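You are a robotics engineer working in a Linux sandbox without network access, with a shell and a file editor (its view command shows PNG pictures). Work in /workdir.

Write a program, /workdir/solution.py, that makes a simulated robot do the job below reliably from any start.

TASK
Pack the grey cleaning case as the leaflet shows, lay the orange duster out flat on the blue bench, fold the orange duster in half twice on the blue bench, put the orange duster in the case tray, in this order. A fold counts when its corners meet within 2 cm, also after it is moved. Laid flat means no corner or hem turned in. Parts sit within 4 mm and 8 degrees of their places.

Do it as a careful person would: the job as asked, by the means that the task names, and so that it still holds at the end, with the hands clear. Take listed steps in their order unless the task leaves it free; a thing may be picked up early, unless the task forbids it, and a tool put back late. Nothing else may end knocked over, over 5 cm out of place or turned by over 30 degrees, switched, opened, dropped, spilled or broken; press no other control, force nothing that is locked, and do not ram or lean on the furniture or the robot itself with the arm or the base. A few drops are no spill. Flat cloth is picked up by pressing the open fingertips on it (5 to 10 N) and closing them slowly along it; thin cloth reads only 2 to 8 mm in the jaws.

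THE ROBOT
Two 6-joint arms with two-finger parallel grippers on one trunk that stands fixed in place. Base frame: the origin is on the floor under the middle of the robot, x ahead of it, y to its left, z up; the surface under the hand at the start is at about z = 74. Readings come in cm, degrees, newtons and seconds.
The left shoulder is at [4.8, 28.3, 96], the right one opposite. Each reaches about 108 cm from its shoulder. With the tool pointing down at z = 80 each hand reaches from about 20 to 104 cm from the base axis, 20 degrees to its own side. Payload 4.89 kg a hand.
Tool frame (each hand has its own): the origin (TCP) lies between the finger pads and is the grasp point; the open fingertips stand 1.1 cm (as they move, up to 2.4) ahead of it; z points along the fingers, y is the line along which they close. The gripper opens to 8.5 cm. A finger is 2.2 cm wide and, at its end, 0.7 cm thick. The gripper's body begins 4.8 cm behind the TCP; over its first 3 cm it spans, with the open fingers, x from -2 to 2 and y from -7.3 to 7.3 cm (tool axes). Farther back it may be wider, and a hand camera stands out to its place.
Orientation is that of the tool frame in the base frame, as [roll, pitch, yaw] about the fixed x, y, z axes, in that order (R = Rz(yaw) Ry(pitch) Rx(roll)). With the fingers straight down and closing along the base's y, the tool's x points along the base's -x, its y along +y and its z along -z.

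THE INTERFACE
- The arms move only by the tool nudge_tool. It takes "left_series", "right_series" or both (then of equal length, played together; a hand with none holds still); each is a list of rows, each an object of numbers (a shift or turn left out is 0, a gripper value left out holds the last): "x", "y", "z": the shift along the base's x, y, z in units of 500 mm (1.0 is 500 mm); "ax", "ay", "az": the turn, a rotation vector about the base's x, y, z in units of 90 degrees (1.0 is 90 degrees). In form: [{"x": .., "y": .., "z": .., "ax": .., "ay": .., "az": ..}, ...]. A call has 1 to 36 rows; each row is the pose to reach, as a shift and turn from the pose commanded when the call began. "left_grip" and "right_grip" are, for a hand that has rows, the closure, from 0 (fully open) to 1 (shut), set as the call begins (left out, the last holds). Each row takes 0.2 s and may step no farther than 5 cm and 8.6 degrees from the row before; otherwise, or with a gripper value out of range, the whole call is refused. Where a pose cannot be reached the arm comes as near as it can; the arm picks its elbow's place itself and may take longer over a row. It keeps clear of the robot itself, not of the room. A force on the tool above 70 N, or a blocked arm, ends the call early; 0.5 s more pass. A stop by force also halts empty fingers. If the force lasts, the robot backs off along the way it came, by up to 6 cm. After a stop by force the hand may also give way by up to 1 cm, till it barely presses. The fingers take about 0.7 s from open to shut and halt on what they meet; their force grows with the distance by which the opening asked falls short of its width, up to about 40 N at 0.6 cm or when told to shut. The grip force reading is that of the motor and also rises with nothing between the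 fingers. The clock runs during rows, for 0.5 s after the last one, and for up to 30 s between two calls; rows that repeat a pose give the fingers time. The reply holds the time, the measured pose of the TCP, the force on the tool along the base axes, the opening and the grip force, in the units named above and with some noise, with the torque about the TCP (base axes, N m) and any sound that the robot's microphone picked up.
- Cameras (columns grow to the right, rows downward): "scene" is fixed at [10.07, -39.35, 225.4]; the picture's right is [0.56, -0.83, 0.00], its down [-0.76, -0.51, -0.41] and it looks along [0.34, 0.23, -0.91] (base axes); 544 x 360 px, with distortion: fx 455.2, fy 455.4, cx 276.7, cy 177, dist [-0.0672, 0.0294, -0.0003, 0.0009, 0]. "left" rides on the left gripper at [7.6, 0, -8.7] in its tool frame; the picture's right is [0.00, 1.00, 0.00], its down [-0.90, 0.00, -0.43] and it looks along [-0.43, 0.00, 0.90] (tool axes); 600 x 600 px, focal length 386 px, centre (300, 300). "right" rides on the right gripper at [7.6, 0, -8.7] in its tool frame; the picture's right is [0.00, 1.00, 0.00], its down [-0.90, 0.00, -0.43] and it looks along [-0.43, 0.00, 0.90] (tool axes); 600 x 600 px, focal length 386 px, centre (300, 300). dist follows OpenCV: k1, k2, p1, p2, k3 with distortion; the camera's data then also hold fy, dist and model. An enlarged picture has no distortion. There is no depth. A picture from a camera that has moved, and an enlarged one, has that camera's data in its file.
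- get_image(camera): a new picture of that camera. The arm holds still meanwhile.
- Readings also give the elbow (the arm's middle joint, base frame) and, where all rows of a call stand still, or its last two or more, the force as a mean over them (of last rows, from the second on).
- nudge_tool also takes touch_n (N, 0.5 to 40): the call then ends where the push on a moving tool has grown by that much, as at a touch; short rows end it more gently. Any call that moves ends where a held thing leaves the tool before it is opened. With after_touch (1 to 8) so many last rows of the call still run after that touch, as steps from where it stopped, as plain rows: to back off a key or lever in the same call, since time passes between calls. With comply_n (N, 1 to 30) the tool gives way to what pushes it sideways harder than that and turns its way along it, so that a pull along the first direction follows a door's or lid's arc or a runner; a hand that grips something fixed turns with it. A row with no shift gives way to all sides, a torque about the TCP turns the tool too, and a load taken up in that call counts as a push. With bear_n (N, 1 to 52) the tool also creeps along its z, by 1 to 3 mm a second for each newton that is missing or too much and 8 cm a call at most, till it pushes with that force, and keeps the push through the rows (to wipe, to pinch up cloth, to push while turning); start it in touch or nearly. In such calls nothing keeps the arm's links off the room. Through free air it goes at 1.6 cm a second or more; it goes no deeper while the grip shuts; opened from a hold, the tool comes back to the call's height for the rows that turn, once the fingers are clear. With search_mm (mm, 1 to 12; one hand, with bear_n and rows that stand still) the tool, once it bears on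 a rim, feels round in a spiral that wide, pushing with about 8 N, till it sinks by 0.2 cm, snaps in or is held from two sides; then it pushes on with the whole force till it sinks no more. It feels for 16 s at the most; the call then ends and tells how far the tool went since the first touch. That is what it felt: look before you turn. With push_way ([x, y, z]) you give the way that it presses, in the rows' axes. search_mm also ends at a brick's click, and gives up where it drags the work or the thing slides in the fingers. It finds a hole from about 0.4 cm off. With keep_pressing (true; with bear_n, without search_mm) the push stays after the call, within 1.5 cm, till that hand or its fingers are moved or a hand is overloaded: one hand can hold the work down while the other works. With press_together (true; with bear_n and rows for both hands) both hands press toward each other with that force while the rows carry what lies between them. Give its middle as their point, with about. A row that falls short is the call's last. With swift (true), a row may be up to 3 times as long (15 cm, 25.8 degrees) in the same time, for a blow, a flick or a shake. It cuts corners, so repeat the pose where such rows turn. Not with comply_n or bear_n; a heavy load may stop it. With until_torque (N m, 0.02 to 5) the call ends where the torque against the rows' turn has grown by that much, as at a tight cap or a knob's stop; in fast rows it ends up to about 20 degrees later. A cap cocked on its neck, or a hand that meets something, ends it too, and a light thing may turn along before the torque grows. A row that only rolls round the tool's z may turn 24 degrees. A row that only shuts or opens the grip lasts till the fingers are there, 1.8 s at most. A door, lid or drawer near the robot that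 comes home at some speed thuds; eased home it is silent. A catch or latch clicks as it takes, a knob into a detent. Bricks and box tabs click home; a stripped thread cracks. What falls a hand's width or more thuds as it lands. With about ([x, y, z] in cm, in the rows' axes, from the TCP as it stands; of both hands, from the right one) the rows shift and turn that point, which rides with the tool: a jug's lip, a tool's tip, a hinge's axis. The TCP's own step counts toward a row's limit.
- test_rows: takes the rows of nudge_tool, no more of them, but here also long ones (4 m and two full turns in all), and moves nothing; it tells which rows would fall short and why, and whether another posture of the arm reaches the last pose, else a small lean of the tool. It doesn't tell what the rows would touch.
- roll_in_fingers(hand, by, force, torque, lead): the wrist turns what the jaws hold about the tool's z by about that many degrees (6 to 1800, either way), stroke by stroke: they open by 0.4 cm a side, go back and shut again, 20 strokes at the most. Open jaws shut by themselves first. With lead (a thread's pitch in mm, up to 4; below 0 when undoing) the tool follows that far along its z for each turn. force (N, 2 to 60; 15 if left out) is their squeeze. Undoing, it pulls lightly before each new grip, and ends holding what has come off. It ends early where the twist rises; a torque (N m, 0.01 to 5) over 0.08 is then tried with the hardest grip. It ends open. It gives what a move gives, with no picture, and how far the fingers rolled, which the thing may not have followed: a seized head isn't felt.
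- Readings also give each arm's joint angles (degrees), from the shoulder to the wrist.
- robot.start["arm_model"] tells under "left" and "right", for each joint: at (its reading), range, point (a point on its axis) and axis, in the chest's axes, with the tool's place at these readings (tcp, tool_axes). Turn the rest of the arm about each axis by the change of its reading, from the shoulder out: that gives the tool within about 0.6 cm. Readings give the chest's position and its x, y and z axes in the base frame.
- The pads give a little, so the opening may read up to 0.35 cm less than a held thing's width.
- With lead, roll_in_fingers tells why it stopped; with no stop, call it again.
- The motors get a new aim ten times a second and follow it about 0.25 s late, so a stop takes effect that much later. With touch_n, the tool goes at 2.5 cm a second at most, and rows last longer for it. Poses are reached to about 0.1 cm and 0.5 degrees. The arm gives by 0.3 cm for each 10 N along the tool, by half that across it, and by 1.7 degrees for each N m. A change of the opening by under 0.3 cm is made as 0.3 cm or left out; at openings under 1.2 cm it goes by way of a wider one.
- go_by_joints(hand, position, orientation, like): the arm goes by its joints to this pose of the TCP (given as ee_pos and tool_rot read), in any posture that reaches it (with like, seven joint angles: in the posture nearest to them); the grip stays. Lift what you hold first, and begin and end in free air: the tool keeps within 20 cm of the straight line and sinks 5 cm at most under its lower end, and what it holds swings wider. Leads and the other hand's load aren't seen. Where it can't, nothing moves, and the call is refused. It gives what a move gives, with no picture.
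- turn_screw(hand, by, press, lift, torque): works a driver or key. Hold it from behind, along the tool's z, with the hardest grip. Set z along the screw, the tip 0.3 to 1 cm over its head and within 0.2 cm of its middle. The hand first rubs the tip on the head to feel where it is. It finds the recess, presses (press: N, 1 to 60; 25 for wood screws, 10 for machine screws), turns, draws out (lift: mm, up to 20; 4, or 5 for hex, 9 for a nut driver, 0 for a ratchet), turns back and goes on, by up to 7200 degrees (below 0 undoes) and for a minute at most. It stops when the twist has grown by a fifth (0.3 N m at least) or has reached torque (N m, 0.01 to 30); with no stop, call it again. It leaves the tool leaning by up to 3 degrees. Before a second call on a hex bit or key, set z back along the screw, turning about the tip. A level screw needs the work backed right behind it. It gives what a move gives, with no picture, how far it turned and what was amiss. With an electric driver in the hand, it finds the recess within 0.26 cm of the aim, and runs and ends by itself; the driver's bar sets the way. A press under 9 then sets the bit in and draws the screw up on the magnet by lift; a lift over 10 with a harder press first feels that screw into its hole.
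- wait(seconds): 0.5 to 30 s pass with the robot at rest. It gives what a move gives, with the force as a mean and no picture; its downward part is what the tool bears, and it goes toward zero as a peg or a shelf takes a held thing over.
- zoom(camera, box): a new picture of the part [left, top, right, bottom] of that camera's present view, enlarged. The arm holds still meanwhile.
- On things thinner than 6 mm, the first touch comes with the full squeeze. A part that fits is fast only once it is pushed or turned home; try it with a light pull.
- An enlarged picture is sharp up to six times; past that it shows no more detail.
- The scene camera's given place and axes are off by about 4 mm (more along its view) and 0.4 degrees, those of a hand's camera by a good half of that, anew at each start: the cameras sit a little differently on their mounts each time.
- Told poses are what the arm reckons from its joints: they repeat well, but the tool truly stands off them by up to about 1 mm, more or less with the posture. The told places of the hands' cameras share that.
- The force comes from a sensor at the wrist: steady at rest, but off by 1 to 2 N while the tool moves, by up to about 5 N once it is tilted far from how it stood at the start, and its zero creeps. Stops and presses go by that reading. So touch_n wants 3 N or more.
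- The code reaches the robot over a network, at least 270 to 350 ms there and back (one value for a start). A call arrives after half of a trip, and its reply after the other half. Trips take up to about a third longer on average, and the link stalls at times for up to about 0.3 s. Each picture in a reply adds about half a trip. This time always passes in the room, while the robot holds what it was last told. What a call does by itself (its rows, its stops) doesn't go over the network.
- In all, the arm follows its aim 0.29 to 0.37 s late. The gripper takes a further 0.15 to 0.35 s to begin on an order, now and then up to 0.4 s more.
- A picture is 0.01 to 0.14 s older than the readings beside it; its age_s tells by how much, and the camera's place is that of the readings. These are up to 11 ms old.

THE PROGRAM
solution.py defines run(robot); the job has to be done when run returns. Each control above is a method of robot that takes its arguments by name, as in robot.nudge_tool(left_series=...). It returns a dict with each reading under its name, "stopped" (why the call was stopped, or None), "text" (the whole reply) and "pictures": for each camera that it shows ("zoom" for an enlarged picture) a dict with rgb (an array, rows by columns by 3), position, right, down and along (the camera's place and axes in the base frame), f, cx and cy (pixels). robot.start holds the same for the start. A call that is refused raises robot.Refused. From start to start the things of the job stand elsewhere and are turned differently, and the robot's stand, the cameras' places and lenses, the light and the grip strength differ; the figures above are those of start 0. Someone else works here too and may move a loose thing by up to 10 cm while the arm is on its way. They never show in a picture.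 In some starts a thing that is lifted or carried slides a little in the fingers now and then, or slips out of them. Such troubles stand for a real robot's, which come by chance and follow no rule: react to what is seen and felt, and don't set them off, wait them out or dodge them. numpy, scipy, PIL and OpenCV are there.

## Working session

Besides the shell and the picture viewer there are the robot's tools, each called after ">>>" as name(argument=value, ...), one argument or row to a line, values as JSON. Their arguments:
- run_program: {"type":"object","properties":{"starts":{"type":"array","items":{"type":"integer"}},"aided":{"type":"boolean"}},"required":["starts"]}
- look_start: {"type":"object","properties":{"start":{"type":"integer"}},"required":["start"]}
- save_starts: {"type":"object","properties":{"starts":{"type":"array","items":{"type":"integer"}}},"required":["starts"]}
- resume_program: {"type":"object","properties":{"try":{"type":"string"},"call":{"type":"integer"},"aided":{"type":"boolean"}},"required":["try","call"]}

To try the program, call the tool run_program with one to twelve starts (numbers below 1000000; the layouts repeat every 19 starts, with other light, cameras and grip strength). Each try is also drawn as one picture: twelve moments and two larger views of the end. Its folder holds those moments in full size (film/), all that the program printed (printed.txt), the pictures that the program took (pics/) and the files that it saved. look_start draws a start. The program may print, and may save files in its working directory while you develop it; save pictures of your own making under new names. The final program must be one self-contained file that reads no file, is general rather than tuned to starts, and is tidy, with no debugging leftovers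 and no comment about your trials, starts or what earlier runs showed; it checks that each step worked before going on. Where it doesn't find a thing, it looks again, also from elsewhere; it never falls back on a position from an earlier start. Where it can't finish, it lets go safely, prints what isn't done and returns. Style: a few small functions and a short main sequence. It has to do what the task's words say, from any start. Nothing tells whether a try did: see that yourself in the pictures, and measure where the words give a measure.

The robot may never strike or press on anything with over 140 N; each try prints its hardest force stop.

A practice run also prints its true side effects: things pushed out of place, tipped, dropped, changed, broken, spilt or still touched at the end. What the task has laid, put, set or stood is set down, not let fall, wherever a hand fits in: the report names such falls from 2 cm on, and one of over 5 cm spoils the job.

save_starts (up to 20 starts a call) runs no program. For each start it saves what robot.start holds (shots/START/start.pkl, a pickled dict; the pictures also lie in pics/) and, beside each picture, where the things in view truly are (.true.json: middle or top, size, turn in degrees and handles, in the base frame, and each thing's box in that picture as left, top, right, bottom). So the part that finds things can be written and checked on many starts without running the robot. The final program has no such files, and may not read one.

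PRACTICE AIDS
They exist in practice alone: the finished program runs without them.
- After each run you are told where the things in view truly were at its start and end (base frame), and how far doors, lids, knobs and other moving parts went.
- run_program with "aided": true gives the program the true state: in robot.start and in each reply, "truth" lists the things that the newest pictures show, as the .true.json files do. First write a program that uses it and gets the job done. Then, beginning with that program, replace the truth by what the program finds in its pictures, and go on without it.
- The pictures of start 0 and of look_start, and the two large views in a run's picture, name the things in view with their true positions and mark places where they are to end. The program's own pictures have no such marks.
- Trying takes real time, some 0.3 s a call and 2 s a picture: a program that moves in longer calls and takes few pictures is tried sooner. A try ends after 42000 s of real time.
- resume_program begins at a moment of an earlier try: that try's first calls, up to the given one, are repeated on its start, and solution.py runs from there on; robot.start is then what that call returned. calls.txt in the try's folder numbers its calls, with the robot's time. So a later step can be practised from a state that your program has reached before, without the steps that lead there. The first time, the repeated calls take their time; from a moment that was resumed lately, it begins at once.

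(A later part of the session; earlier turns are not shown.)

```bash
cd /workdir/dev; cat p2_pack.py; cat x2.py main_pack.py
```

```text
# ---------------------------------------------------------------- packing

TRAVEL_Z = 91.0
LOOKOUT_Z = 116.0
HOVER = 2.7
YAW_RANGE = {"left": (-150, 110), "right": (-110, 150)}
# Lookouts of the left and the right hand, from the case's middle.
SURVEY_SPOTS = (((-8, 66), (-6, 18)), ((2, 46), (4, 4)), ((-18, 80), (-14, 34)), ((16, 74), (12, 36)))


def parked(hand, case):
    return (at([46, 50], LOOKOUT_Z) if hand == "left" else in_case(case, [-8, -22, LOOKOUT_Z])), tool()


def withdraw(rig):
    """Draw low hands back along their fingers, to above everything on the bench."""
    for hand in HANDS:
        position, rotation = rig.pose(hand)
        if position[2] < TRAVEL_Z + 5:
            back = position - rotation.apply([0, 0, 9])
            rig.go(hand, (back, rotation), (at(back, max(back[2], TRAVEL_Z + 8)), rotation))


def locate_case(rig, empty):
    """Look for the case from above with the right hand; the sockets of these parts are empty."""
    for spot in ((48, -36), (58, -30), (44, -44), (54, -20)):
        rig.go("right", (at(spot, LOOKOUT_Z), tool()), settle=1)
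        view = rig.look("right")
        case = find_case(view)
        if case is not None:
            return fit_case(view, case, empty)[0] if empty else case
    raise Failed("the case is not in sight")


def calibrate_on_case(rig, case):
    """Measure the right camera's mounting on the empty sockets; returns the case's refined place."""
    views = []
    for yaw, offset in ((-70, (0, -3, 20)), (0, (2, 0, 14)), (90, (0, 8, 22)), (90, (-6, 4, 12))):
        pose = in_case(case, np.add([SOCKET_ROW, 0, CASE_TOP], offset)), tool(case[2] + yaw)
        rig.go("right", pose, settle=1)
        views.append(rig.look_at("right", in_case(case, socket_rims(PARTS)[0]), 45))
    rig.mount["right"], case = calibrate(views, case)
    return case


def survey(rig, case, parts, first):
    """Look over the bench with both hands, from more places until the first of the parts is found."""
    views = []
    withdraw(rig)
    for spots in np.roll(SURVEY_SPOTS, -first, axis=0):
        rig.move({hand: [(at(case[:2] + spot, LOOKOUT_Z), tool())] for hand, spot in zip(HANDS, spots)},
                 gaps=dict.fromkeys(HANDS, OPEN), settle=1)
        views += [rig.look(hand) for hand in HANDS]
        found = find_case(views[-1]) if spots[1][1] < 20 else None
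        if found is not None and norm(found[:2] - case[:2]) > 2:
            case = locate_case(rig, parts)
        seen = Survey(deepcopy(views), case, parts)
        if parts[0] in seen.places:
            return seen
    raise Failed(f"the {parts[0].name} is not in sight")


def grasp_pose(part, place, yaw, along):
    """The tool pose that takes a standing part by its top, or a lying one `along` from its foot."""
    if stands(place):
        rotation, tips = swing(UP, place.axis) * tool(yaw), place.foot + part.hold * place.axis
    else:
        flat = bearing(place.axis)
        rotation = swing(heading(flat), place.axis) * tool(yaw + wrap(flat - yaw, 180))
        tips = place.foot + along * place.axis + rotation.apply([0, 0, min(radius(part) - 0.25, 1.2)])
    return tips - rotation.apply([0, 0, tip_length(2 * radius(part))]), rotation


def overhead(part, place, yaw):
    """The tool pose that has the camera above the part, with all of it in view."""
    return at(middle(part, place) + (7.6 if stands(place) else 4.5) * heading(yaw), TRAVEL_Z), tool(yaw)


def choose_grasp(seen, hand, part, options):
    """Of these (yaw, along), the first within reach that leaves the fingers room, or None."""
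    place, ranked = seen.places[part], []
    room = seen.room(part, low=not stands(place))
    for rank, (yaw, along) in enumerate(options):
        position, rotation = grasp_pose(part, place, yaw, along)
        span = radius(part) + np.array([0.8, 1.5, 3.0, 4.5])
        gaps = seen.plan.value(room, position + np.outer([span, -span], rotation.apply([0, 1, 0]))).reshape(2, 4)
        if (YAW_RANGE[hand][0] < yaw < YAW_RANGE[hand][1] and reaches(hand, position, rotation)
                and reaches(hand, *overhead(part, place, yaw)) and gaps[:, :2].min() > 0.6
                and (hand == "right" or position[1] > seen.case[1])):
            ranked.append((min(gaps.min(), 3.0) - 0.02 * rank, yaw, along))
    return max(ranked)[1:] if ranked else None


def free_spot(seen, part):
    """A clear spot on the bench near the case that both hands reach."""
    room = np.minimum(seen.room(part, low=True), seen.inside + 2) * ~over_case(seen.case, seen.plan.cells)
    spots = seen.plan.points(BENCH_Z)[::4, ::4].reshape(-1, 3)
    merit = np.minimum(room[::4, ::4].ravel(), 10) - 0.1 * norm(spots - in_case(seen.case, [0, 22, BENCH_Z]))
    return next(spot for spot in spots[np.argsort(-merit)]
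                if all(reaches(hand, spot + 3 * UP, tool()) for hand in HANDS))


def holds_part(rig, hand):
    return hand in rig.held and 0.7 < rig.gap(hand) < 5


def hold(rig, hand, part, place):
    """Shut the fingers on a part at this place, and note how it sits in them."""
    rig.grip({hand: 0}, rows=2)
    position, rotation = rig.pose(hand)
    rig.held[hand] = Place(rotation.inv().apply(place.foot - position), rotation.inv().apply(place.axis))
    log("gripped", rig.gap(hand), rig.state[f"{hand}_gripper_force"])
    if not holds_part(rig, hand):
        raise Failed(f"the {hand} hand missed the {part.name}")


def held_place(rig, hand):
    position, rotation = rig.pose(hand)
    return Place(position + rotation.apply(rig.held[hand].foot), rotation.apply(rig.held[hand].axis))


def with_foot_at(rig, hand, foot, rotation):
    """The tool pose that brings the held part's foot there."""
    return foot - rotation.apply(rig.held[hand].foot), rotation


def carry(rig, hand, part, *feet, rotation=None, **options):
    """Take the held part's foot through these points."""
    rotation = rig.rotation(hand) if rotation is None else rotation
    stopped = rig.go(hand, *(with_foot_at(rig, hand, foot, rotation) for foot in feet), **options)
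    if not holds_part(rig, hand) or stopped and "touch_n" not in options:
        raise Failed(f"the {part.name} did not get where it was carried")


def low_way(seen, part, start, end):
    """Points for the held part's foot: close over the bench, around or else over what is in the way."""
    room, clearance = seen.room(part), 5.0 if stands(start) else 12.0
    aside, ways = unit(np.cross(UP, end - start.foot)), []
    count = int(norm(end - start.foot) / 8) + 1
    for detour in (0, 5, -5, 10, -10):
        via = (start.foot + end) / 2 + detour * aside
        way = np.concatenate([np.linspace(start.foot, via, count, endpoint=False), np.linspace(via, end, count + 1)])
        levels = np.where(over_case(seen.case, way, CASE_SIZE + 5), CASE_TOP + HOVER, BENCH_Z + HOVER)
        levels[seen.plan.value(room, way) < clearance] = BENCH_Z + 11
        way[:, 2] = maximum_filter(levels, 3)
        cost = way[:, 2].mean() + 0.05 * abs(detour) + 9 * (detour != 0 and seen.plan.value(seen.inside, via) < 10)
        ways.append((cost, way))
    way = min(ways, key=lambda option: option[0])[1]
    way[:2, 2] = np.maximum(way[:2, 2], start.foot[2] + 1)
    return way[[0, *range(len(way))]]


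def transport(rig, hand, part, seen, feet, rotation):
    """Lift the held part and take its foot through these points."""
    way = low_way(seen, part, held_place(rig, hand), feet[0])
    turns = [tool(*angles) for angles in np.linspace(tool_angles(hand, rig.rotation(hand)), tool_angles(hand, rotation), len(way))]
    poses = [with_foot_at(rig, hand, *step) for step in [*zip(way, turns), *product(feet, [rotation])]]
    if rig.go(hand, *poses, settle=1) or not holds_part(rig, hand):
        raise Failed(f"the {part.name} did not get where it was carried")


def release(rig, hand, part):
    rig.grip({hand: 2 * radius(part) + 1.6}, rows=2)
    del rig.held[hand]
    rig.shift(hand, rig.rotation(hand).apply([0, 0, -10]))


def set_down(rig, hand, part, seen):
    """Put the held part on a clear spot; a lying part ends with its top toward the right."""
    spot, axis = free_spot(seen, part), rig.held[hand].axis
    if axis[2] > -0.7:
        rotation = tool(90 * np.sign(axis[0]))
        spot = spot + radius(part) * UP - rotation.apply(axis) * length(part) / 2
    else:
        rotation = tool(30, 60) if part is BRUSH else tool()
    transport(rig, hand, part, seen, [spot + HOVER * UP], rotation)
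    carry(rig, hand, part, spot - 0.8 * UP, touch_n=3.5)
    release(rig, hand, part)


def take(rig, hand, part, seen, grasp):
    """Look closely at the part and grip it where it rests."""
    place = seen.places[part]
    position, rotation = overhead(part, place, grasp[0])
    rig.move({hand: [(position + 10 * UP, rotation), (position, rotation)],
              OTHER[hand]: [parked(OTHER[hand], seen.case)] * 2}, settle=1)
    view = seen.tidy(rig.look_at(hand, np.concatenate(solids(part, place)), 45), part)
    (score, place), *reversed_fit = (fit_part([view], part, guess, 6) for guess in either_way(part, place))
    log(f"close look {part.name} {score:.2f}", np.round([*middle(part, place), bearing(place.axis)], 2), [round(f[0], 2) for f in reversed_fit])
    if score < max([0.4] + [fit[0] for fit in reversed_fit]):
        raise Failed(f"the {part.name} is not where it was thought to be")
    position, rotation = grasp_pose(part, place, *grasp)
    depth = length(part) - part.hold if stands(place) else 2 * radius(part)
    clear = position - rotation.apply([0, 0, depth + 1])
    rig.go(hand, (at(clear, max(clear[2], TRAVEL_Z - 2)), rotation), (clear, rotation),
           gap=2 * radius(part) + 1.8, settle=2)
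    rig.go(hand, (position, rotation), touch_n=4)
    if norm(rig.position(hand) - position) > 0.9:
        raise Failed(f"something is in the way at the {part.name}")
    hold(rig, hand, part, place)
    if part is BRUSH and not stands(place) and rig.gap(hand) > 1.4:
        hold(rig, hand, part, Place(place.foot - 0.2 * UP, place.axis))


def inspect(rig, hand, part, seen):
    """Find the part's place in space from two close pictures, as it may lean or lie on something."""
    centre, views = middle(part, seen.places[part]), []
    rig.go(OTHER[hand], parked(OTHER[hand], seen.case))
    for offset in ([-10, 0, 7], [0, 8 * np.sign(-centre[1]), 7]):
        position, rotation = overhead(part, seen.places[part], 0)
        rig.go(hand, (position + offset, rotation), settle=1)
        views.append(seen.tidy(rig.look(hand), part))
    score, place = find_part(views, part, lambda point: norm(point - centre) < 12, free=True)
    if score < 0.35:
        raise Failed(f"the {part.name} is no longer where it was")
    if place.axis[2] > 0.99 or abs(place.axis[2]) < 0.12:
        axis = UP if stands(place) else heading(bearing(place.axis))
        place = Place(middle(part, place) - axis * length(part) / 2, axis)
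    seen.places[part] = place


def drag_clear(rig, hand, part, seen):
    """Draw a lying part away from what it lies against, with the fingertips on it."""
    place = seen.places[part]
    top = middle(part, place) + (radius(part) + tip_length(0)) * UP
    across = unit(np.cross(UP, place.axis))
    way = max((across, -across), key=lambda way: seen.plan.value(seen.room(part, low=True), top + 2.5 * way))
    rotation = tool(wrap(bearing(across), 180))
    rig.go(hand, (at(top, TRAVEL_Z + 4), rotation), (top + 2 * UP, rotation), gap=0)
    rig.go(hand, (top - UP, rotation), touch_n=3)
    rig.shift(hand, 4 * way, speed=4, bear_n=3)


def relay(rig, part, seen):
    """Move the part to where it can be taken better."""
    place = seen.places[part]
    if stands(place):
        options = [(yaw, 0) for yaw in sorted(range(-90, 91, 15), key=abs)]
    else:
        options = [(wrap(bearing(place.axis) + flip), length(part) * share)
                   for share in (0.45, 0.3, 0.6, 0.15, 0.7) for flip in (0, 180)]
    for hand in HANDS:
        grasp = choose_grasp(seen, hand, part, options)
        if grasp:
            take(rig, hand, part, seen, grasp)
            return set_down(rig, hand, part, seen)
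    if stands(place):
        raise Failed(f"the {part.name} is out of reach")
    drag_clear(rig, nearer_hand(middle(part, place)), part, seen)


def nearer_hand(point):
    return "left" if point[1] > 0 else "right"


def hand_over(rig, part, seen):
    """Pass a part that the left hand took lying to the right hand, which takes it by its top."""
    foot = free_spot(seen, part) + [0, 4, 11]
    transport(rig, "left", part, seen, [foot], tool(-90))
    axis, rotation = tool(90, 45).apply(-UP), tool(90, 45)
    rig.move({"left": [with_foot_at(rig, "left", foot, tool(-90, 45))],
              "right": [(foot + (length(part) + 8) * axis, rotation)]}, gaps={"right": 2 * radius(part) + 2.4})
    if not holds_part(rig, "left"):
        raise Failed(f"the {part.name} slipped out of the left hand")
    place = held_place(rig, "left")
    position = place.foot + place.axis * (part.hold + tip_length(2 * radius(part)))
    rig.go("right", (position + (length(part) - part.hold + 1) * axis, rotation), settle=1)
    if rig.go("right", (position, rotation), touch_n=5):
        raise Failed(f"the {part.name} sits askew in the left hand")
    hold(rig, "right", part, place)
    release(rig, "left", part)
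    foot = held_place(rig, "right").foot
    rig.move({"left": [parked("left", seen.case)], "right": [with_foot_at(rig, "right", foot, tool(90))]})


def lower_into_socket(rig, part, foot, rotation):
    """Lower the held part till it touches, feel for the socket if it has stopped too high; returns where its foot is."""
    carry(rig, "right", part, at(foot, CASE_TOP + HOVER - 0.4), rotation=rotation, settle=1)
    carry(rig, "right", part, foot - 1.2 * UP, rotation=rotation, touch_n=4)
    touched = held_place(rig, "right").foot[2]
    log("lowered", part.name, np.round(held_place(rig, "right").foot - foot, 2), rig.state["right_force"])
    if touched > SOCKET_FLOOR + 1.2:
        rig.grip({"right": 0}, rows=3, bear_n=8, search_mm=10)
        log("searched", np.round(held_place(rig, "right").foot - foot, 2))
        if held_place(rig, "right").foot[2] > max(SOCKET_FLOOR + 1.2, touched - 2.2):
            raise Failed(f"the {part.name} did not go into its socket")
    return held_place(rig, "right").foot


def insert(rig, part, seen):
    """Carry the part over its socket, look again, seat it and see that it stands there."""
    yaw = 0 if part is BRUSH and rig.gap("right") > 1.4 else 90
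    way = [(SOCKET_ROW - 7, 12), (SOCKET_ROW - 7, part.socket), (SOCKET_ROW, part.socket)]
    way = way[int(over_case(seen.case, held_place(rig, "right").foot)):]
    transport(rig, "right", part, seen, [in_case(seen.case, [*point, CASE_TOP + HOVER]) for point in way],
              tool(yaw + seen.case[2]))
    view = seen.tidy(rig.look("right"), part)
    blank_out(view, part, held_place(rig, "right"))
    case, contrast = fit_case(view, seen.case, PARTS[PARTS.index(part):][:3])
    log("case", np.round(case, 2), round(contrast, 2), truth("grey cleaning case") and truth("grey cleaning case")["centre"])
    if contrast > 0.1:
        seen.case = case
    foot = seat(seen.case, part).foot
    seen.case = seen.case + at(lower_into_socket(rig, part, foot, tool(yaw + seen.case[2])) - foot, 0)
    release(rig, "right", part)
    rig.go("right", (at(foot - 12 * heading(seen.case[2]), TRAVEL_Z + 6), tool()), gap=OPEN, settle=1)
    if not shows_seated(rig.look("right"), seen.case, part):
        raise Failed(f"the {part.name} does not stand in its socket")


def pack_part(rig, part, seen, careful):
    """One step toward packing the part; returns whether it is in."""
    if careful or over_case(seen.case, middle(part, seen.places[part]), CASE_SIZE + 4):
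        inspect(rig, nearer_hand(seen.places[part].foot), part, seen)
    place = seen.places[part]
    if stands(place):
        hand, options = "right", [(yaw, 0) for yaw in sorted(range(-45, 140, 15), key=lambda yaw: abs(yaw - 85))]
    else:
        hand, options = "left", [(bearing(place.axis), along) for along in (2.5, 1.5, 3.5) if along < part.hold - 1.9]
    grasp = choose_grasp(seen, hand, part, options)
    log("grasp", hand, grasp)
    if grasp is None:
        relay(rig, part, seen)
        return False
    take(rig, hand, part, seen, grasp)
    if hand == "left":
        hand_over(rig, part, seen)
    insert(rig, part, seen)
    return True


def put_back(rig, part, seen):
    """After a failed step: set down the part, if a hand still holds it."""
    for hand in ("right", "left"):
        if holds_part(rig, hand):
            try:
                set_down(rig, hand, part, seen)
            except Failed:
                pass
    rig.held.clear()


def pack(rig):
    """Put the parts in their sockets in the leaflet's order; returns the case's place."""
    case = calibrate_on_case(rig, locate_case(rig, PARTS))
    for index, part in enumerate(PARTS):
        failures = 0
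        for _ in range(12):
            seen = survey(rig, case, PARTS[index:], failures // 2)
            try:
                packed = pack_part(rig, part, seen, failures % 3 == 2)
            except Failed as failure:
                log("FAILED:", failure, rig.gap("left"), rig.gap("right"))
                put_back(rig, part, seen)
                packed, failures = False, failures + 1
            case = seen.case
            if packed:
                break
        else:
            raise Failed(f"the {part.name} is not packed")
    return case

def run(robot):
    rig = Rig(Spy(robot))
    try:
        case = pack(rig)
        print("packed", _LOG["clock"], _LOG["n"], case.round(2))
        lay_flat(rig, case, at(case[:2] + [11, 63], BENCH_Z))
        print("flat", _LOG["clock"], _LOG["n"])
    except Failed as failure:
        print("not done:", failure)

def run(robot):
    rig = Rig(Spy(robot))
    try:
        pack(rig)
        rig.go("right", (at(rig.position("right"), 110), tool()))
        print("packed", _LOG["clock"])
    except Failed as failure:
        print("not done:", failure)
```

```bash
cd /workdir/dev; cat old_edge1.txt; cat /workdir/runs/027*/log.txt | cut -c1-420; ls /workdir/runs; tail -c 1500 /workdir/runs/027*/truth.jsonl
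```

```text
# ---------------------------------------------------------------- folding

OPT = dict(lean=5, gap=3.0, depth=3.3, side=1.5, tilt=0, land=3.0, give=0, arc=0.8, stretch=0.2, drop=1.5, tip=0, open=4.5, iron=0, force=0)


def tilted(rotation, toward, degrees):
    """The tool's rotation with its fingers swung toward this level direction."""
    return Rotation.from_rotvec(degrees * np.cross(toward, UP), degrees=True) * rotation


def edge_of(duster, toward):
    """The ends of the duster's edge that faces this way, the left hand's first, and the edge's outward direction."""
    ends = sorted(duster.corners[np.argsort(-duster.corners @ toward)[:2]], key=lambda corner: -corner @ heading(135))
    outward = unit(np.cross(ends[0] - ends[1], UP))
    return np.array(ends), outward * np.sign(outward @ toward)


def facing(hand, across):
    """The rotation for an end of an edge: closing across the edge, the camera away from the other hand."""
    return tool(bearing(-SIDE[hand] * across), OPT["lean"])


def lower_corner(rig, hand, direction):
    """The duster's farthest point on the bench in this direction, as the hand's camera shows it."""
    view = rig.look(hand)
    rows, columns = np.nonzero(largest(cv2.morphologyEx((view.colours == ORANGE).astype(np.uint8), cv2.MORPH_OPEN, np.ones((3, 3)))))
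    points = view.on_level(np.stack([columns, rows], axis=1), BENCH_Z + 0.2)
    return points[np.argmax(points @ direction)]


def clamp(rig, duster, toward):
    """Take the duster's edge by both ends: one fingertip presses on it, the other sweeps it up."""
    ends, outward = edge_of(duster, toward)
    across, gap, routes = unit(ends[0] - ends[1]), OPT["gap"], {}
    for hand, end in zip(HANDS, ends):
        line = end - OPT["side"] * SIDE[hand] * across
        offsets = duster.outline - line
        edge = line + np.max(offsets[(abs(offsets @ across) < 0.8) & (abs(offsets @ outward) < 4)] @ outward) * outward
        rotation = tilted(facing(hand, across), -outward, OPT["tilt"])
        spot = at(edge - (OPT["depth"] - gap / 2) * outward, BENCH_Z + 0.2) - rotation.apply([0, 0, tip_length(gap)])
        routes[hand] = [(spot + height * UP + aside * SIDE[hand] * across, rotation) for height, aside in ((22, 8), (8, 0), (1, 0))]
    rig.move(routes, gaps=dict.fromkeys(HANDS, gap), settle=1)
    press(rig, HANDS, 8)
    rig.play({hand: [(rig.position(hand) - OPT["give"] * gap / 2 * outward, rig.rotation(hand))] * 3 for hand in HANDS},
             dict.fromkeys(HANDS, 0), bear_n=8)
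    weak = [hand for hand in HANDS if rig.state[f"{hand}_gripper_force"] < 20 and holds_cloth(rig, hand)]
    if weak:
        rig.grip({hand: rig.gap(hand) + 0.35 for hand in weak})
        rig.grip(dict.fromkeys(weak, 0))
    log("clamped", [(rig.gap(h), rig.state[h + "_gripper_force"], h in weak) for h in HANDS])
    return ends, outward


def front_edge(case):
    return case[0] - 17.2


def carry_edge(rig, width, steps, **options):
    """Take the middle of the held edge through these (point, bearing of the line to the left hand)."""
    carry_cloth(rig, {hand: [(point + SIDE[hand] * width / 2 * heading(line), facing(hand, heading(line))) for point, line in steps]
                      for hand in HANDS}, **options)


def lift_edge(rig, outward, hang):
    """Lift the held edge till the duster hangs free; returns the hands' distance and steps that turn the edge to face the robot."""
    left, right = (fingertips(rig, hand) for hand in HANDS)
    start, line = (left + right) / 2, bearing(left - right) % 360
    top = at(start - 0.5 * hang * outward, BENCH_Z + hang + 2)
    return norm(left - right) + OPT["stretch"], [(start + share * (top - start), line + max(share - 0.2, 0) / 0.8 * (90 - line)) for share in (0.2, 0.4, 0.6, 0.8, 1)]


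def lay_edge(rig, width, end, line):
    back = heading(line - 90)
    steps = ((0.5, 2.5, OPT["tip"]), (0, 0.3 * bool(OPT["tip"]), OPT["tip"]), (0, 0, 0))
    carry_cloth(rig, {hand: [(end + SIDE[hand] * width / 2 * heading(line) + x * back + z * UP, tilted(facing(hand, heading(line)), -back, tip)) for x, z, tip in steps]
                      for hand in HANDS}, speed=8, settle=1)
    t = truth("orange duster"); c = np.array(t["own_corners"])
    log("held corners from tips", [np.round(min(c[np.argsort(-c[:, 2])[:3]], key=lambda k: norm(k - fingertips(rig, h))) - fingertips(rig, h), 1).tolist() for h in HANDS], [rig.gap(h) for h in HANDS])
    if OPT["force"]:
        press(rig, HANDS, OPT["force"])
        rig.play({hand: [(rig.position(hand) - share * OPT["iron"] * back, rig.rotation(hand)) for share in (0.4, 0.8, 1, 1)] for hand in HANDS}, dict.fromkeys(HANDS, OPT["open"]), bear_n=OPT["force"])
    else:
        rig.play({hand: [(rig.position(hand) - OPT["iron"] * back, rig.rotation(hand))] * 3 for hand in HANDS}, dict.fromkeys(HANDS, OPT["open"]))
    rig.move({hand: [(rig.position(hand) + 8 * UP, rig.rotation(hand)), (rig.position(hand) + [0, 3 * SIDE[hand], 12], rig.rotation(hand))] for hand in HANDS})
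    rig.look("left"); fold_truth(heading(180))
    rig.move({hand: [(rig.position(hand) + [0, 5 * SIDE[hand], 8], rig.rotation(hand))] for hand in HANDS})


def fold(rig, case, duster, toward):
    """Hang the duster from the edge that faces this way, draw it over the bench's edge and lay the held half back."""
    ends, outward = clamp(rig, duster, toward)
    hang = DUSTER_SIDE - OPT["depth"]
    width, steps = lift_edge(rig, outward, hang)
    edge = at([front_edge(case), work_spot(case)[1]], BENCH_Z)
    steps += [(edge + offset, 90) for offset in ([-5, 0, hang + 2], [-5, 0, 4])]
    carry_edge(rig, width, steps, settle=2)
    far, near = edge + [hang + 3, 0, 0], edge + [3 + OPT["land"], 0, 0]
    carry_edge(rig, width, [(far + 2.5 * UP, 90)], speed=12)
    carry_edge(rig, width, [((far + near) / 2 + (far - near) / 2 * np.cos(angle) + OPT["arc"] * norm(far - near) / 2 * np.sin(angle) * UP, 90)
                            for angle in np.radians([35, 60, 90, 115, 130])], speed=12, settle=1)
    seen = np.array([lower_corner(rig, hand, np.array([-1, SIDE[hand], 0])) for hand in HANDS])
    log("lower", np.round(seen[:, 0] - edge[0], 1), "width", round(width, 1), round(norm(seen[0] - seen[1]), 1))
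    line = bearing(seen[0] - seen[1])
    lay_edge(rig, width, at(seen.mean(axis=0) + OPT["land"] * heading(line - 90), BENCH_Z + OPT["drop"]), line)


def stow(rig, case, duster):
    """Take the folded duster by its open edge and lay it in the tray."""
    ends, outward = clamp(rig, duster, heading(180))
    hang = DUSTER_SIDE / 2 - OPT["depth"]
    width, steps = lift_edge(rig, outward, hang + 4)
    end = in_case(case, [TRAY_MIDDLE - 7.2 + OPT["land"], 2, TRAY_FLOOR + OPT["drop"]])
    steps += [(end + offset, 90) for offset in ([hang + 1, 0, hang + 5], [hang + 1, 0, hang - 1.5], [2, 0, 2])]
    carry_edge(rig, width, steps, speed=14)
    lay_edge(rig, width, end, 90)
[694s #4 r6] duster 837 sides [28.2 27.9 27.8 28.6] [40.1 39.4] ('open', 0.98, 'z', [0.1, 1.4, 0.5, 0.3], 1.4)
[716s #11 r66] pinched {'left': ([47.1, 25.0], 0.24, 30.5, True), 'right': ([47.2, -0.7], 0.24, 30.8, True)}
[718s #12 r76] lifted 25.4 [0.24, 0.24]
[720s #13 r82] taut 26.9 [(0.24, -1.6), (0.24, 2.6)] 29.3
[731s #18 r126] lower 4.4 4.6 29.2 [[0.4, 0.2, 0.1], [7.8, -0.4, 5.1]] [[9.0, -0.4, 4.8]]
[736s #19 r144] held [(0.24, [[-4.6, 1.7, -0.7], [-2.9, 1.5, -0.2]]), (0.24, [[-2.9, -1.0, -0.5], [-6.3, -0.8, -0.7]])]
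[750s #26 r185] duster 402 sides [28.  13.  30.3 13.9] [31.8 32.4] ('open', 0.47, 'z', [0.3, 0.1, 0.1, 0.8], 3.0)
[750s #26 r185]   MISS [([-1.7, -0.0, 0.2], 1.7), ([0.6, 0.8, 0.7], 1.2)] top 77.0
[765s #30 r219] pinched {'left': ([45.3, 4.0], 0.39, 30.7, False), 'right': ([55.1, 2.5], 0.36, 31.0, False)}
[770s #31 r238] lifted 9.5 [0.36, 0.36]
[780s #36 r293] lower 2.7 3.7 13.6 [[10.1, -0.3, 6.3], [10.9, 0.7, 4.0]] [[-0.4, 13.0, 0.8]]
[785s #37 r313] held [(0.33, [[-1.3, 0.7, -0.3], [-1.6, 1.1, -0.5], [-5.8, 0.4, -0.0], [-5.0, 1.2, -0.7]]), (0.33, [[-2.0, 10.2, -0.3], [-2.3, 10.6, -0.5], [-6.5, 9.9, 0.0], [-5.7, 10.7, -0.7]])]
[796s #42 r342] duster 208 sides [15.5 12.5 14.6 12.6] [19.8 19.4] ('open', 0.24, 'z', [1.0, 0.4, 0.4, 0.1], 3.2)
[796s #42 r342]   MISS [([0.4, 0.2, 0.6], 0.7), ([-2.0, -0.0, 0.6], 2.1), ([2.4, 0.2, 0.0], 2.4), ([-1.1, 0.8, 0.9], 1.6), ([-1.5, 0.6, 0.3], 1.6), ([0.9, 0.8, 0.3], 1.2)] top 77.2
[817s #48 r402] pinched {'left': ([44.2, 17.9], 0.27, 29.6, True), 'right': ([45.4, 7.3], 0.24, 30.8, True)}
[819s #49 r413] lifted 10.2 [0.27, 0.24] [[-0.2, 0.7, 2.4], [-0.1, 0.4, 0.7]]
[828s #51 r461] held [(0.27, [[-0.3, 0.7, 2.3], [-0.2, 0.4, 0.6]]), (0.24, [[-0.3, 10.8, 2.3], [-0.2, 10.5, 0.6]])]
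[842s #57 r497] duster 268 sides [12.1 20.4 14.8 14.5] [25.8 17. ] ('open', 0.29, 'z', [1.3, 0.5, 0.8, 0.1], 5.8)
[842s #57 r497]   MISS [([-0.1, 0.9, 0.8], 1.2), ([0.5, -0.2, 0.7], 0.9)] top 79.8
002_start7
003_start3
004_start11
004_start3
005_start0
005_start1
005_start10
005_start11
005_start2
005_start3
005_start4
005_start5
005_start6
005_start7
005_start8
005_start9
006_start0
006_start1
006_start11
006_start3
006_start4
006_start6
006_start8
006_start9
007_start0
007_start1
007_start10
007_start11
007_start13
007_start15
007_start3
007_start4
007_start5
007_start6
007_start8
007_start9
008_start3
009_start3
010_start3
011_start3
012_start3
013_start3
014_start3
015_start3
016_start3
017_start3
018_start3
019_start3
020_start3
021_start3
022_start3
023_start3
024_start3
025_start3
026_start3
027_start3
 80.8], "size": [4.5, 4.5, 12.5], "yaw": 58.0, "tilt": 0, "foot_top_z": [74.6, 87.1]}, {"name": "swab tube", "centre": [63.5, -28.2, 79.0], "size": [2.7, 2.7, 8.8], "yaw": 124.0, "tilt": 0, "foot_top_z": [74.6, 83.4]}, {"name": "polish jar", "centre": [63.6, -32.6, 77.4], "size": [4.2, 4.2, 5.5], "yaw": 77.0, "tilt": 0, "foot_top_z": [74.6, 80.1]}, {"name": "dusting brush", "centre": [63.7, -36.7, 80.7], "size": [1.7, 1.2, 12.2], "yaw": -89.0, "tilt": 0, "foot_top_z": [74.6, 86.8]}, {"name": "spirit bottle", "centre": [63.8, -40.2, 78.7], "size": [3.4, 3.4, 8.2], "yaw": 9.0, "tilt": 0, "foot_top_z": [74.6, 82.8]}, {"name": "dial oil vial", "centre": [63.8, -43.8, 78.5], "size": [1.7, 1.7, 7.8], "yaw": 79.0, "tilt": 0, "foot_top_z": [74.6, 82.4]}, {"name": "orange duster", "centre": [53.8, -25.4, 75.7], "corners": [[45.9, -18.2, 74.6], [50.2, -37.8, 74.5], [55.4, -35.2, 75.2], [57.8, -13.3, 74.1]], "top_z": 79.8, "own_corners": [[46.7, -26.9, 75.3], [46.6, -26.0, 74.5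], [57.3, -13.1, 74.8], [57.8, -13.3, 74.1]], "lies_open": 0.29}, {"name": "blue bench", "top": [74.8, -3.5, 74.0], "size": [122.0, 68.0], "yaw": -90.0}, {"name": "case tray", "top": [49.7, -33.6, 74.4], "size": [24.2, 20.0], "yaw": -89.0}, {"name": "grey cleaning case", "centre": [53.3, -33.5, 75.8], "size": [25.0, 28.0, 3.6], "yaw": -89.0, "tilt": 0, "foot_top_z": [74.0, 77.6]}, {"name": "leaflet", "centre": [87.1, -39.0, 87.3], "size": [42.0, 19.3, 26.5], "yaw": -87.0, "tilt": 0, "foot_top_z": [74.0, 100.5]}]]
```

```bash
cd /workdir; python3 -c "import mujoco" 2>&1 | tail -1; ls runs/025_start3/pics | grep png | tr '\n' ' '; cat runs/025_start3/log.txt | cut -c1-260; cat dev/mont.py; grep -n "TRAY\|SOCKET_ROW\|CASE_" dev/p1_see.py | head
```

```text
316_right.png 317_left.png 318_right.png 320_right.png 328_left.png 329_right.png 334_left.png 335_right.png 340_right.png 349_left.png 350_right.png 354_left.png 355_right.png 358_right.png 370_left.png 371_right.png 376_right.png [694s #4 r3] duster 836 sides [28.4 27.9 27.8 28.5] corners [[71.9, 26.9], [43.6, 26.2], [43.7, -1.6], [71.5, -1.6]]
[694s #4 r3]   true [[43.5, -1.9, 74.1], [71.1, -1.1, 75.4], [71.8, 27.4, 74.5], [43.2, 26.7, 74.3]] open 0.98 top 75.4 sides [28.6 27.6 28.5 28.6] [40.7 39.4]
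[700s #5 r7] short [[0.0, -0.0, 0.1], [0.0, 0.0, 0.0]]
[706s #8 r19] clamped [(0.21, 31.2, False), (0.21, 30.7, False)] [[45.3, 24.7, 74.2], [45.3, 0.0, 74.2]]
[706s #8 r19]   true [[45.3, -1.8, 74.0], [70.5, -1.1, 75.4], [71.1, 27.5, 74.6], [44.2, 26.7, 74.1]] open 0.95 top 75.4 sides [28.5 25.2 28.6 26.9] [39.  38.3]
[712s #9 r33]   true [[36.1, -0.8, 77.5], [36.7, 1.5, 52.2], [38.1, 29.6, 52.7], [34.9, 27.3, 76.8]] open 0.13 top 79.1 sides [28.1 25.4 28.1 24.4] [39.3 35.7]
[716s #10 r45]   true [[69.9, -0.8, 76.4], [44.4, 0.8, 74.1], [46.1, 30.0, 74.1], [68.8, 27.4, 75.6]] open 0.87 top 78.0 sides [28.2 25.7 29.2 22.9] [39.  36.1]
[720s #13 r57] lower corners [[46.0, 29.6], [44.5, 0.8]] width 24.8 28.9
[720s #13 r57]   true [[51.2, -0.8, 80.8], [44.4, 0.8, 74.1], [46.1, 30.0, 74.1], [50.0, 27.4, 80.1]] open 0.49 top 82.4 sides [28.2  9.7 29.2  7.6] [31.9 27.8]
[724s #14 r65] tips [[49.0, 27.4, 75.4], [47.6, 2.6, 75.5]] [0.15, 0.21]
[724s #14 r65]   true [[47.4, 0.8, 75.3], [44.1, 1.0, 74.1], [46.0, 30.0, 74.1], [47.8, 28.9, 74.6]] open 0.51 top 76.9 sides [28.1  3.5 29.1  2.2] [29.3 28.1]
[728s #18 r70]   MISS [([-1.6, -0.0, 0.2], 1.6), ([-1.0, 1.2, 0.2], 1.6)] top 75.6
[739s #23 r77] duster 432 sides [28.7 14.3 29.5 14.2] corners [[46.2, 29.6], [44.6, 1.0], [58.9, -0.3], [60.4, 29.2]]
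[739s #23 r77]   true [[45.9, 1.1, 74.3], [44.3, 1.1, 74.1], [45.9, 30.1, 74.1], [46.9, 28.9, 74.3]] open 0.51 top 75.6 sides [27.8  1.6 29.   1.6] [29.  27.9]
[747s #24 r81] short [[-0.0, -0.0, -0.0], [0.0, 0.0, 0.0]]
[754s #27 r101] clamped [(0.36, 30.7, False), (0.75, 23.7, False)] [[46.7, 2.8, 74.4], [57.2, 2.0, 74.2]]
[754s #27 r101]   true [[46.7, 2.7, 74.6], [44.8, 2.8, 74.1], [45.8, 28.4, 74.1], [46.4, 27.2, 74.3]] open 0.46 top 76.4 sides [24.5  2.  25.6  1.4] [25.7 24.5]
[760s #28 r128]   true [[35.9, 18.8, 77.9], [35.9, 20.7, 77.4], [34.6, 21.1, 50.6], [35.1, 20.8, 52.7]] open 0.06 top 79.7 sides [25.3  2.  26.8  2.2] [27.4 24.7]
[764s #29 r144]   true [[69.0, 18.8, 76.7], [69.0, 20.7, 76.2], [43.2, 19.3, 74.8], [44.3, 20.2, 74.6]] open 0.45 top 78.5 sides [24.8  2.  25.9  1.4] [25.9 24.8]
[768s #32 r163] lower corners [[42.8, 18.6], [43.8, 5.7]] width 10.5 12.9
[768s #32 r163]   true [[51.6, 18.8, 80.7], [51.6, 20.7, 80.2], [43.2, 19.3, 74.8], [44.3, 20.2, 74.5]] open 0.28 top 82.4 sides [ 9.7  2.  10.1  1.5] [10.3  9.3]
[772s #33 r175] tips [[46.7, 17.7, 75.8], [47.5, 7.3, 75.8]] [0.36, 0.45]
[772s #33 r175]   true [[46.6, 17.8, 76.1], [46.4, 19.7, 75.6], [43.1, 19.3, 74.8], [44.3, 20.2, 74.5]] open 0.26 top 77.8 sides [3.7 2.  3.4 1.5] [4.  2.4]
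[776s #37 r183]   MISS [([0.9, 1.6, 0.8], 2.0), ([-2.0, 1.2, 0.5], 2.4), ([2.9, 0.4, 0.3], 2.9), ([-0.9, 2.2, 0.8], 2.5), ([1.8, -0.6, 0.0], 1.9), ([1.1, 1.0, 0.3], 1.5)] top 76.9
[783s #40 r188] duster 225 sides [15.4 13.5 14.7 14.7] corners [[58.6, 20.5], [43.3, 19.1], [44.3, 5.6], [59.0, 5.8]]
[783s #40 r188]   true [[45.1, 18.1, 75.3], [46.0, 19.7, 74.5], [43.1, 19.3, 74.8], [44.2, 20.3, 74.5]] open 0.26 top 76.9 sides [2.5 2.  2.9 1.5] [2.4 1.9]
[789s #41 r192] short [[-0.0, -0.1, -0.0], [0.0, -0.0, -0.0]]
[804s #46 r261] clamped [(0.84, 22.0, False), (0.63, 16.4, True)] [[45.4, 17.2, 74.7], [46.1, 7.7, 74.6]]
[804s #46 r261]   true [[45.0, 18.0, 76.1], [45.1, 19.3, 74.8], [44.9, 19.1, 74.7], [42.9, 19.7, 74.8]] open 0.22 top 78.0 sides [3.  1.8 0.3 2.1] [1.8 2.2]
[814s #48 r317] tips [[51.6, -26.8, 75.6], [51.5, -36.3, 75.4]] [0.45, 0.6]
[814s #48 r317]   true [[51.5, -26.2, 77.3], [51.6, -24.7, 75.9], [51.4, -24.9, 75.7], [57.2, -32.2, 74.5]] open 0.2 top 79.2 sides [8.7 2.1 0.3 9.4] [2.1 9.5]
[820s #52 r341]   MISS [([0.9, 0.5, 1.5], 1.8), ([-1.2, 0.2, 1.7], 2.1), ([-2.1, -0.3, 0.2], 2.1)] top 77.4
[832s #57 r348] duster 223 sides [15.5 13.5 13.6 15.1] corners [[63.1, -23.5], [47.7, -25.3], [50.1, -38.6], [63.7, -38.6]]
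[832s #57 r348]   true [[48.7, -25.4, 76.2], [49.6, -24.9, 74.7], [47.5, -25.2, 74.5], [57.2, -32.2, 74.5]] open 0.25 top 77.4 sides [11.   1.8  2.1 12. ] [ 2.1 10.5]
import sys,glob,cv2,numpy as np,os
def mont(files,out,cols=3,size=500):
    ims=[]
    for f in files:
        im=cv2.imread(f); s=size/max(im.shape[:2]); im=cv2.resize(im,None,fx=s,fy=s,interpolation=cv2.INTER_AREA)
        cv2.putText(im,os.path.basename(f)[:-4],(4,16),0,0.55,(0,255,255),2); ims.append(im)
    H=max(i.shape[0] for i in ims)
    ims=[cv2.copyMakeBorder(i,0,H-i.shape[0],0,size-i.shape[1],0) for i in ims]
    while len(ims)%cols: ims.append(np.zeros_like(ims[0]))
    cv2.imwrite(out,np.vstack([np.hstack(ims[i:i+cols]) for i in range(0,len(ims),cols)]))
if __name__=='__main__':
    mont(sys.argv[4:],'/workdir/view/'+sys.argv[1]+'.png',int(sys.argv[2]),int(sys.argv[3]))
21:CASE_SIZE, TRAY_SIZE = np.array([28.0, 25.0]), np.array([20.0, 24.2])
22:CASE_TOP, SOCKET_FLOOR, TRAY_FLOOR = BENCH_Z + 3.6, BENCH_Z + 0.55, BENCH_Z + 0.4
23:SOCKET_ROW, TRAY_MIDDLE = 10.3, -3.6
130:    for view, floor in product(views, (BENCH_Z, CASE_TOP)[:1 + free]):
153:def over_case(case, points, size=CASE_SIZE, centre=0.0):
161:    return Place(in_case(case, [SOCKET_ROW, part.socket, SOCKET_FLOOR]), UP)
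167:    level = max(level, CASE_TOP - SOCKET_FLOOR + 0.6)
185:        points.append(offsets + [SOCKET_ROW, part.socket, CASE_TOP])
216:    seen = view.on_level(pixels, CASE_TOP)
222:    pivot = np.array([SOCKET_ROW, np.mean([part.socket for part in parts]), 0])
```

```bash
cd /workdir; python3 dev/mont.py a 4 420 $(ls runs/025_start3/pics/*.png | sed -n '7,14p')
```

```text
(no output)
```

View /workdir/view/a.png

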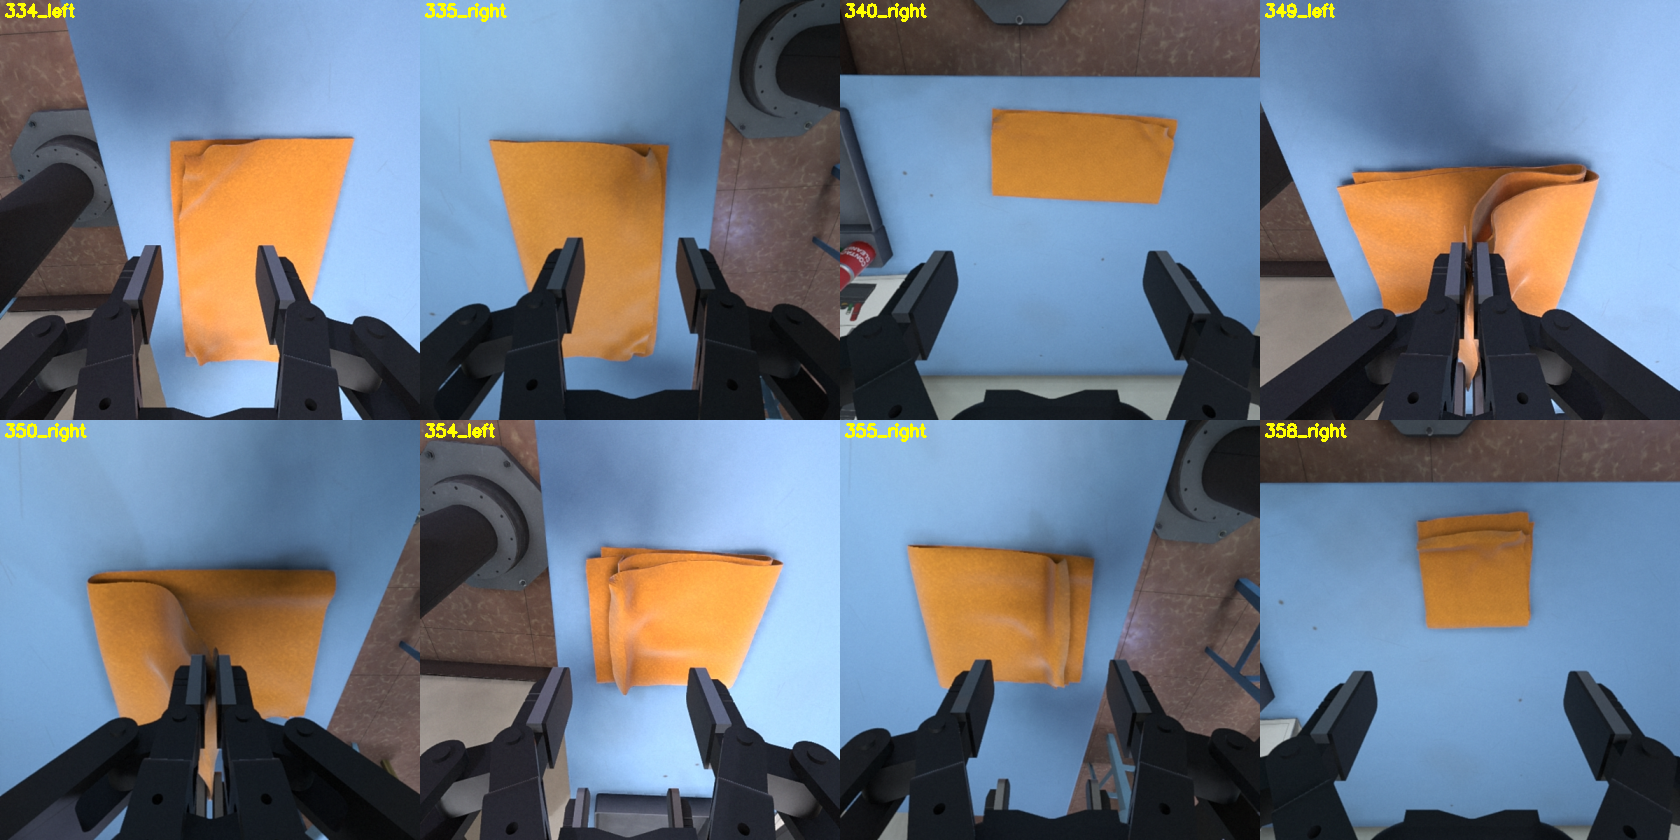

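```bash
cd /workdir; ls dev runs/024_start3; for r in 009 010 011 012 013 014 015 016 017 018 019 020 021 022 023 024; do echo "$r: $(grep -c . runs/${r}_start3/log.txt) $(cut -d']' -f2 runs/${r}_start3/log.txt | awk '{print $1}' | sort | uniq -c | awk '{printf "%s:%s ", $2, $1}')"; done
```

```text
dev:
base.py
cm.py
data.py
devlog.py
exp1.py
exp2.py
geo.py
main_pack.py
mk.sh
mont.py
offline.py
old_clamp.txt
old_crease.txt
old_edge1.txt
old_laying.txt
old_laying2.txt
old_laying3.txt
old_p3.txt
old_p4.txt
p0_core.py
p1_see.py
p2_pack.py
p3_cloth.py
p4_fold.py
x1.py
x2.py
x3.py
x4.py

runs/024_start3:
calls.txt
film
film.png
log.txt
pics
printed.txt
solution.py
texts.txt
truth.jsonl
009: 11 duster:4 pinched:2 smoothed:1 true:4 
010: 5 A:1 B:1 duster:1 pinched:1 true:1 
011: 9 C:1 D:1 duster:2 pinched:1 true:4 
012: 18 48:6 60:6 70:6 
013: 18 MISS:2 duster:3 lower:2 pinched:2 tips:2 true:7 
014: 14 MISS:3 duster:4 pinched:3 true:4 
015: 4 STOP:1 duster:1 pinched:1 true:1 
016: 9 0.05:1 0.5:1 again:4 lifted:2 start:1 
017: 11 MISS:1 duster:2 lower:1 pinched:1 taut:1 tips:1 true:4 
018: 4 MISS:1 duster:1 pressed:1 true:1 
019: 26 MISS:4 duster:4 lower:2 pinched:3 pressed:2 taut:1 tips:2 true:8 
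020: 24 MISS:4 duster:4 gap:1 lower:2 pinched:3 pressed:2 true:8 
021: 22 TEST:4 duster:5 tips:4 true:9 
022: 6 STOP:1 clamped:1 duster:1 short:1 true:2 
023: 15 MISS:1 STOP:1 clamped:2 duster:2 lower:1 short:2 true:6 
024: 20 -25:1 0:6 25:1 MISS:2 duster:2 lower:1 pinched:1 tips:1 true:5 
```

```bash
cd /workdir; cut -c1-250 runs/014_start3/log.txt; sed -n '1,60p' dev/old_crease.txt | cut -c1-200 | grep -v '^$' | head -50; python3 dev/mont.py a 4 330 $(ls runs/014_start3/pics/*.png | tail -4)
```

```text
[694s #4 r4] duster 836 sides [28.4 27.9 27.8 28.5] corners [[71.9, 26.9], [43.6, 26.2], [43.7, -1.6], [71.5, -1.6]]
[694s #4 r4]   true [[43.5, -1.9, 74.1], [71.1, -1.1, 75.4], [71.8, 27.4, 74.5], [43.2, 26.7, 74.3]] open 0.98 top 75.4 sides [28.6 27.6 28.5 28.6] [40.7 39.4]
[710s #8 r25] pinched {'left': ([57.7, 24.6], 0.21), 'right': ([57.6, 0.4], 0.51)} [[74.27, 8.4], [74.11, 6.5]]
[728s #15 r56] duster 441 sides [14.  28.4 14.6 29.9] corners [[60.3, 29.7], [47.8, 23.5], [58.6, -2.8], [72.3, 2.3]]
[728s #15 r56]   true [[58.6, -2.9, 74.1], [60.2, 0.1, 74.1], [48.4, 25.3, 74.1], [47.5, 23.8, 74.4]] open 0.5 top 75.8 sides [28.9  3.4 27.8  1.8] [30.  26.9]
[728s #15 r56]   MISS [([2.7, 2.0, 0.0], 3.4), ([-1.4, -1.0, 0.3], 1.8)] top 75.8
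[742s #19 r82] pinched {'left': ([64.5, 15.2], 0.39), 'right': ([55.0, 11.1], 0.24)} [[74.3, 7.2], [74.27, 7.4]]
[762s #26 r132] duster 258 sides [16.1 15.6 15.1 13.7] corners [[58.9, 25.4], [51.2, 11.2], [64.8, 3.6], [70.3, 17.7]]
[762s #26 r132]   true [[53.8, 7.9, 74.7], [57.5, 17.7, 74.1], [50.4, 18.7, 74.1], [50.9, 11.4, 74.2]] open 0.3 top 77.8 sides [ 4.6 10.5  7.2  7.3] [11.3  9.1]
[762s #26 r132]   MISS [([-7.0, -1.5, 0.0], 7.2), ([3.9, -2.3, 0.5], 4.6), ([3.0, -6.7, 0.1], 7.3)] top 77.8
[772s #29 r151] pinched {'right': ([65.2, 12.1], 1.05)} [[74.25, 6.2]]
[787s #35 r182] duster 298 sides [16.2 13.6 23.9  9.1] corners [[61.3, -19.2], [47.2, -27.2], [47.6, -40.8], [66.7, -26.5]]
[787s #35 r182]   true [[47.0, -27.2, 75.1], [60.3, -22.4, 76.4], [59.3, -20.7, 77.9], [51.4, -26.6, 75.4]] open 0.31 top 77.9 sides [ 4.5 14.2  2.5 10.2] [14.2  9.9]
[787s #35 r182]   MISS [([-1.7, -1.0, 1.5], 2.5), ([-0.6, 4.4, 0.3], 4.5)] top 77.9
# ---------------------------------------------------------------- folding
OPT = dict(side=2.0, lean=10, gap=4.0, open=2.5, drag=8, speed=14, stow_inset=2.8, stow_gap=4.0)
def side_middles(duster):
    return (duster.corners + np.roll(duster.corners, -1, axis=0)) / 2
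def fold(rig, case, duster, crease, way):
    """Pinch the duster up along its middle line nearest the `crease` direction, and lay it down along the way."""
    middles = side_middles(duster)
    ends = middles[np.argmax(middles @ crease)], middles[np.argmin(middles @ crease)]
    across = unit(ends[0] - ends[1])
    grips = {hand: (end - OPT["side"] * SIDE[hand] * across, tool(bearing(-SIDE[hand] * across), OPT["lean"]))
             for hand, end in zip(HANDS, ends)}
    change = turn("z", wrap(bearing(way) + 90 - bearing(across), 180))
    pinch(rig, case, grips, OPT["gap"])
    centre = np.mean(ends, axis=0)
    route = lay_route(work_spot(case) + 6 * way, way, 12.8, OPT["drag"])
    carry_cloth(rig, {hand: [(spot + 14.5 * UP, rotation)] + [(point + change.apply(spot - centre), change * rotation) for point in route]
                      for hand, (spot, rotation) in grips.items()}, speed=OPT["speed"])
    let_go(rig, HANDS, OPT["open"])
def stow(rig, case, duster, crease_side):
    """Take the folded duster by its last crease and lay it in the tray."""
    middles = side_middles(duster)
    edge = middles[np.argmax(middles @ crease_side)]
    outward, way = unit(edge - middles[np.argmin(middles @ crease_side)]), heading(case[2] - 90)
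    yaw = case[2] + wrap(bearing(outward) - bearing(way))
    spot = edge - OPT["stow_inset"] * outward
    pinch(rig, case, {"right": (spot, tool(yaw))}, OPT["stow_gap"])
    route = lay_route(in_case(case, [TRAY_MIDDLE, -5.5, TRAY_FLOOR + 0.3]), way, 11, 6)
    carry_cloth(rig, {"right": [(spot - 3 * outward + 14 * UP, tool(yaw))] + [(point, tool(case[2])) for point in route]}, speed=OPT["speed"])
    let_go(rig, ["right"], OPT["stow_gap"])
```

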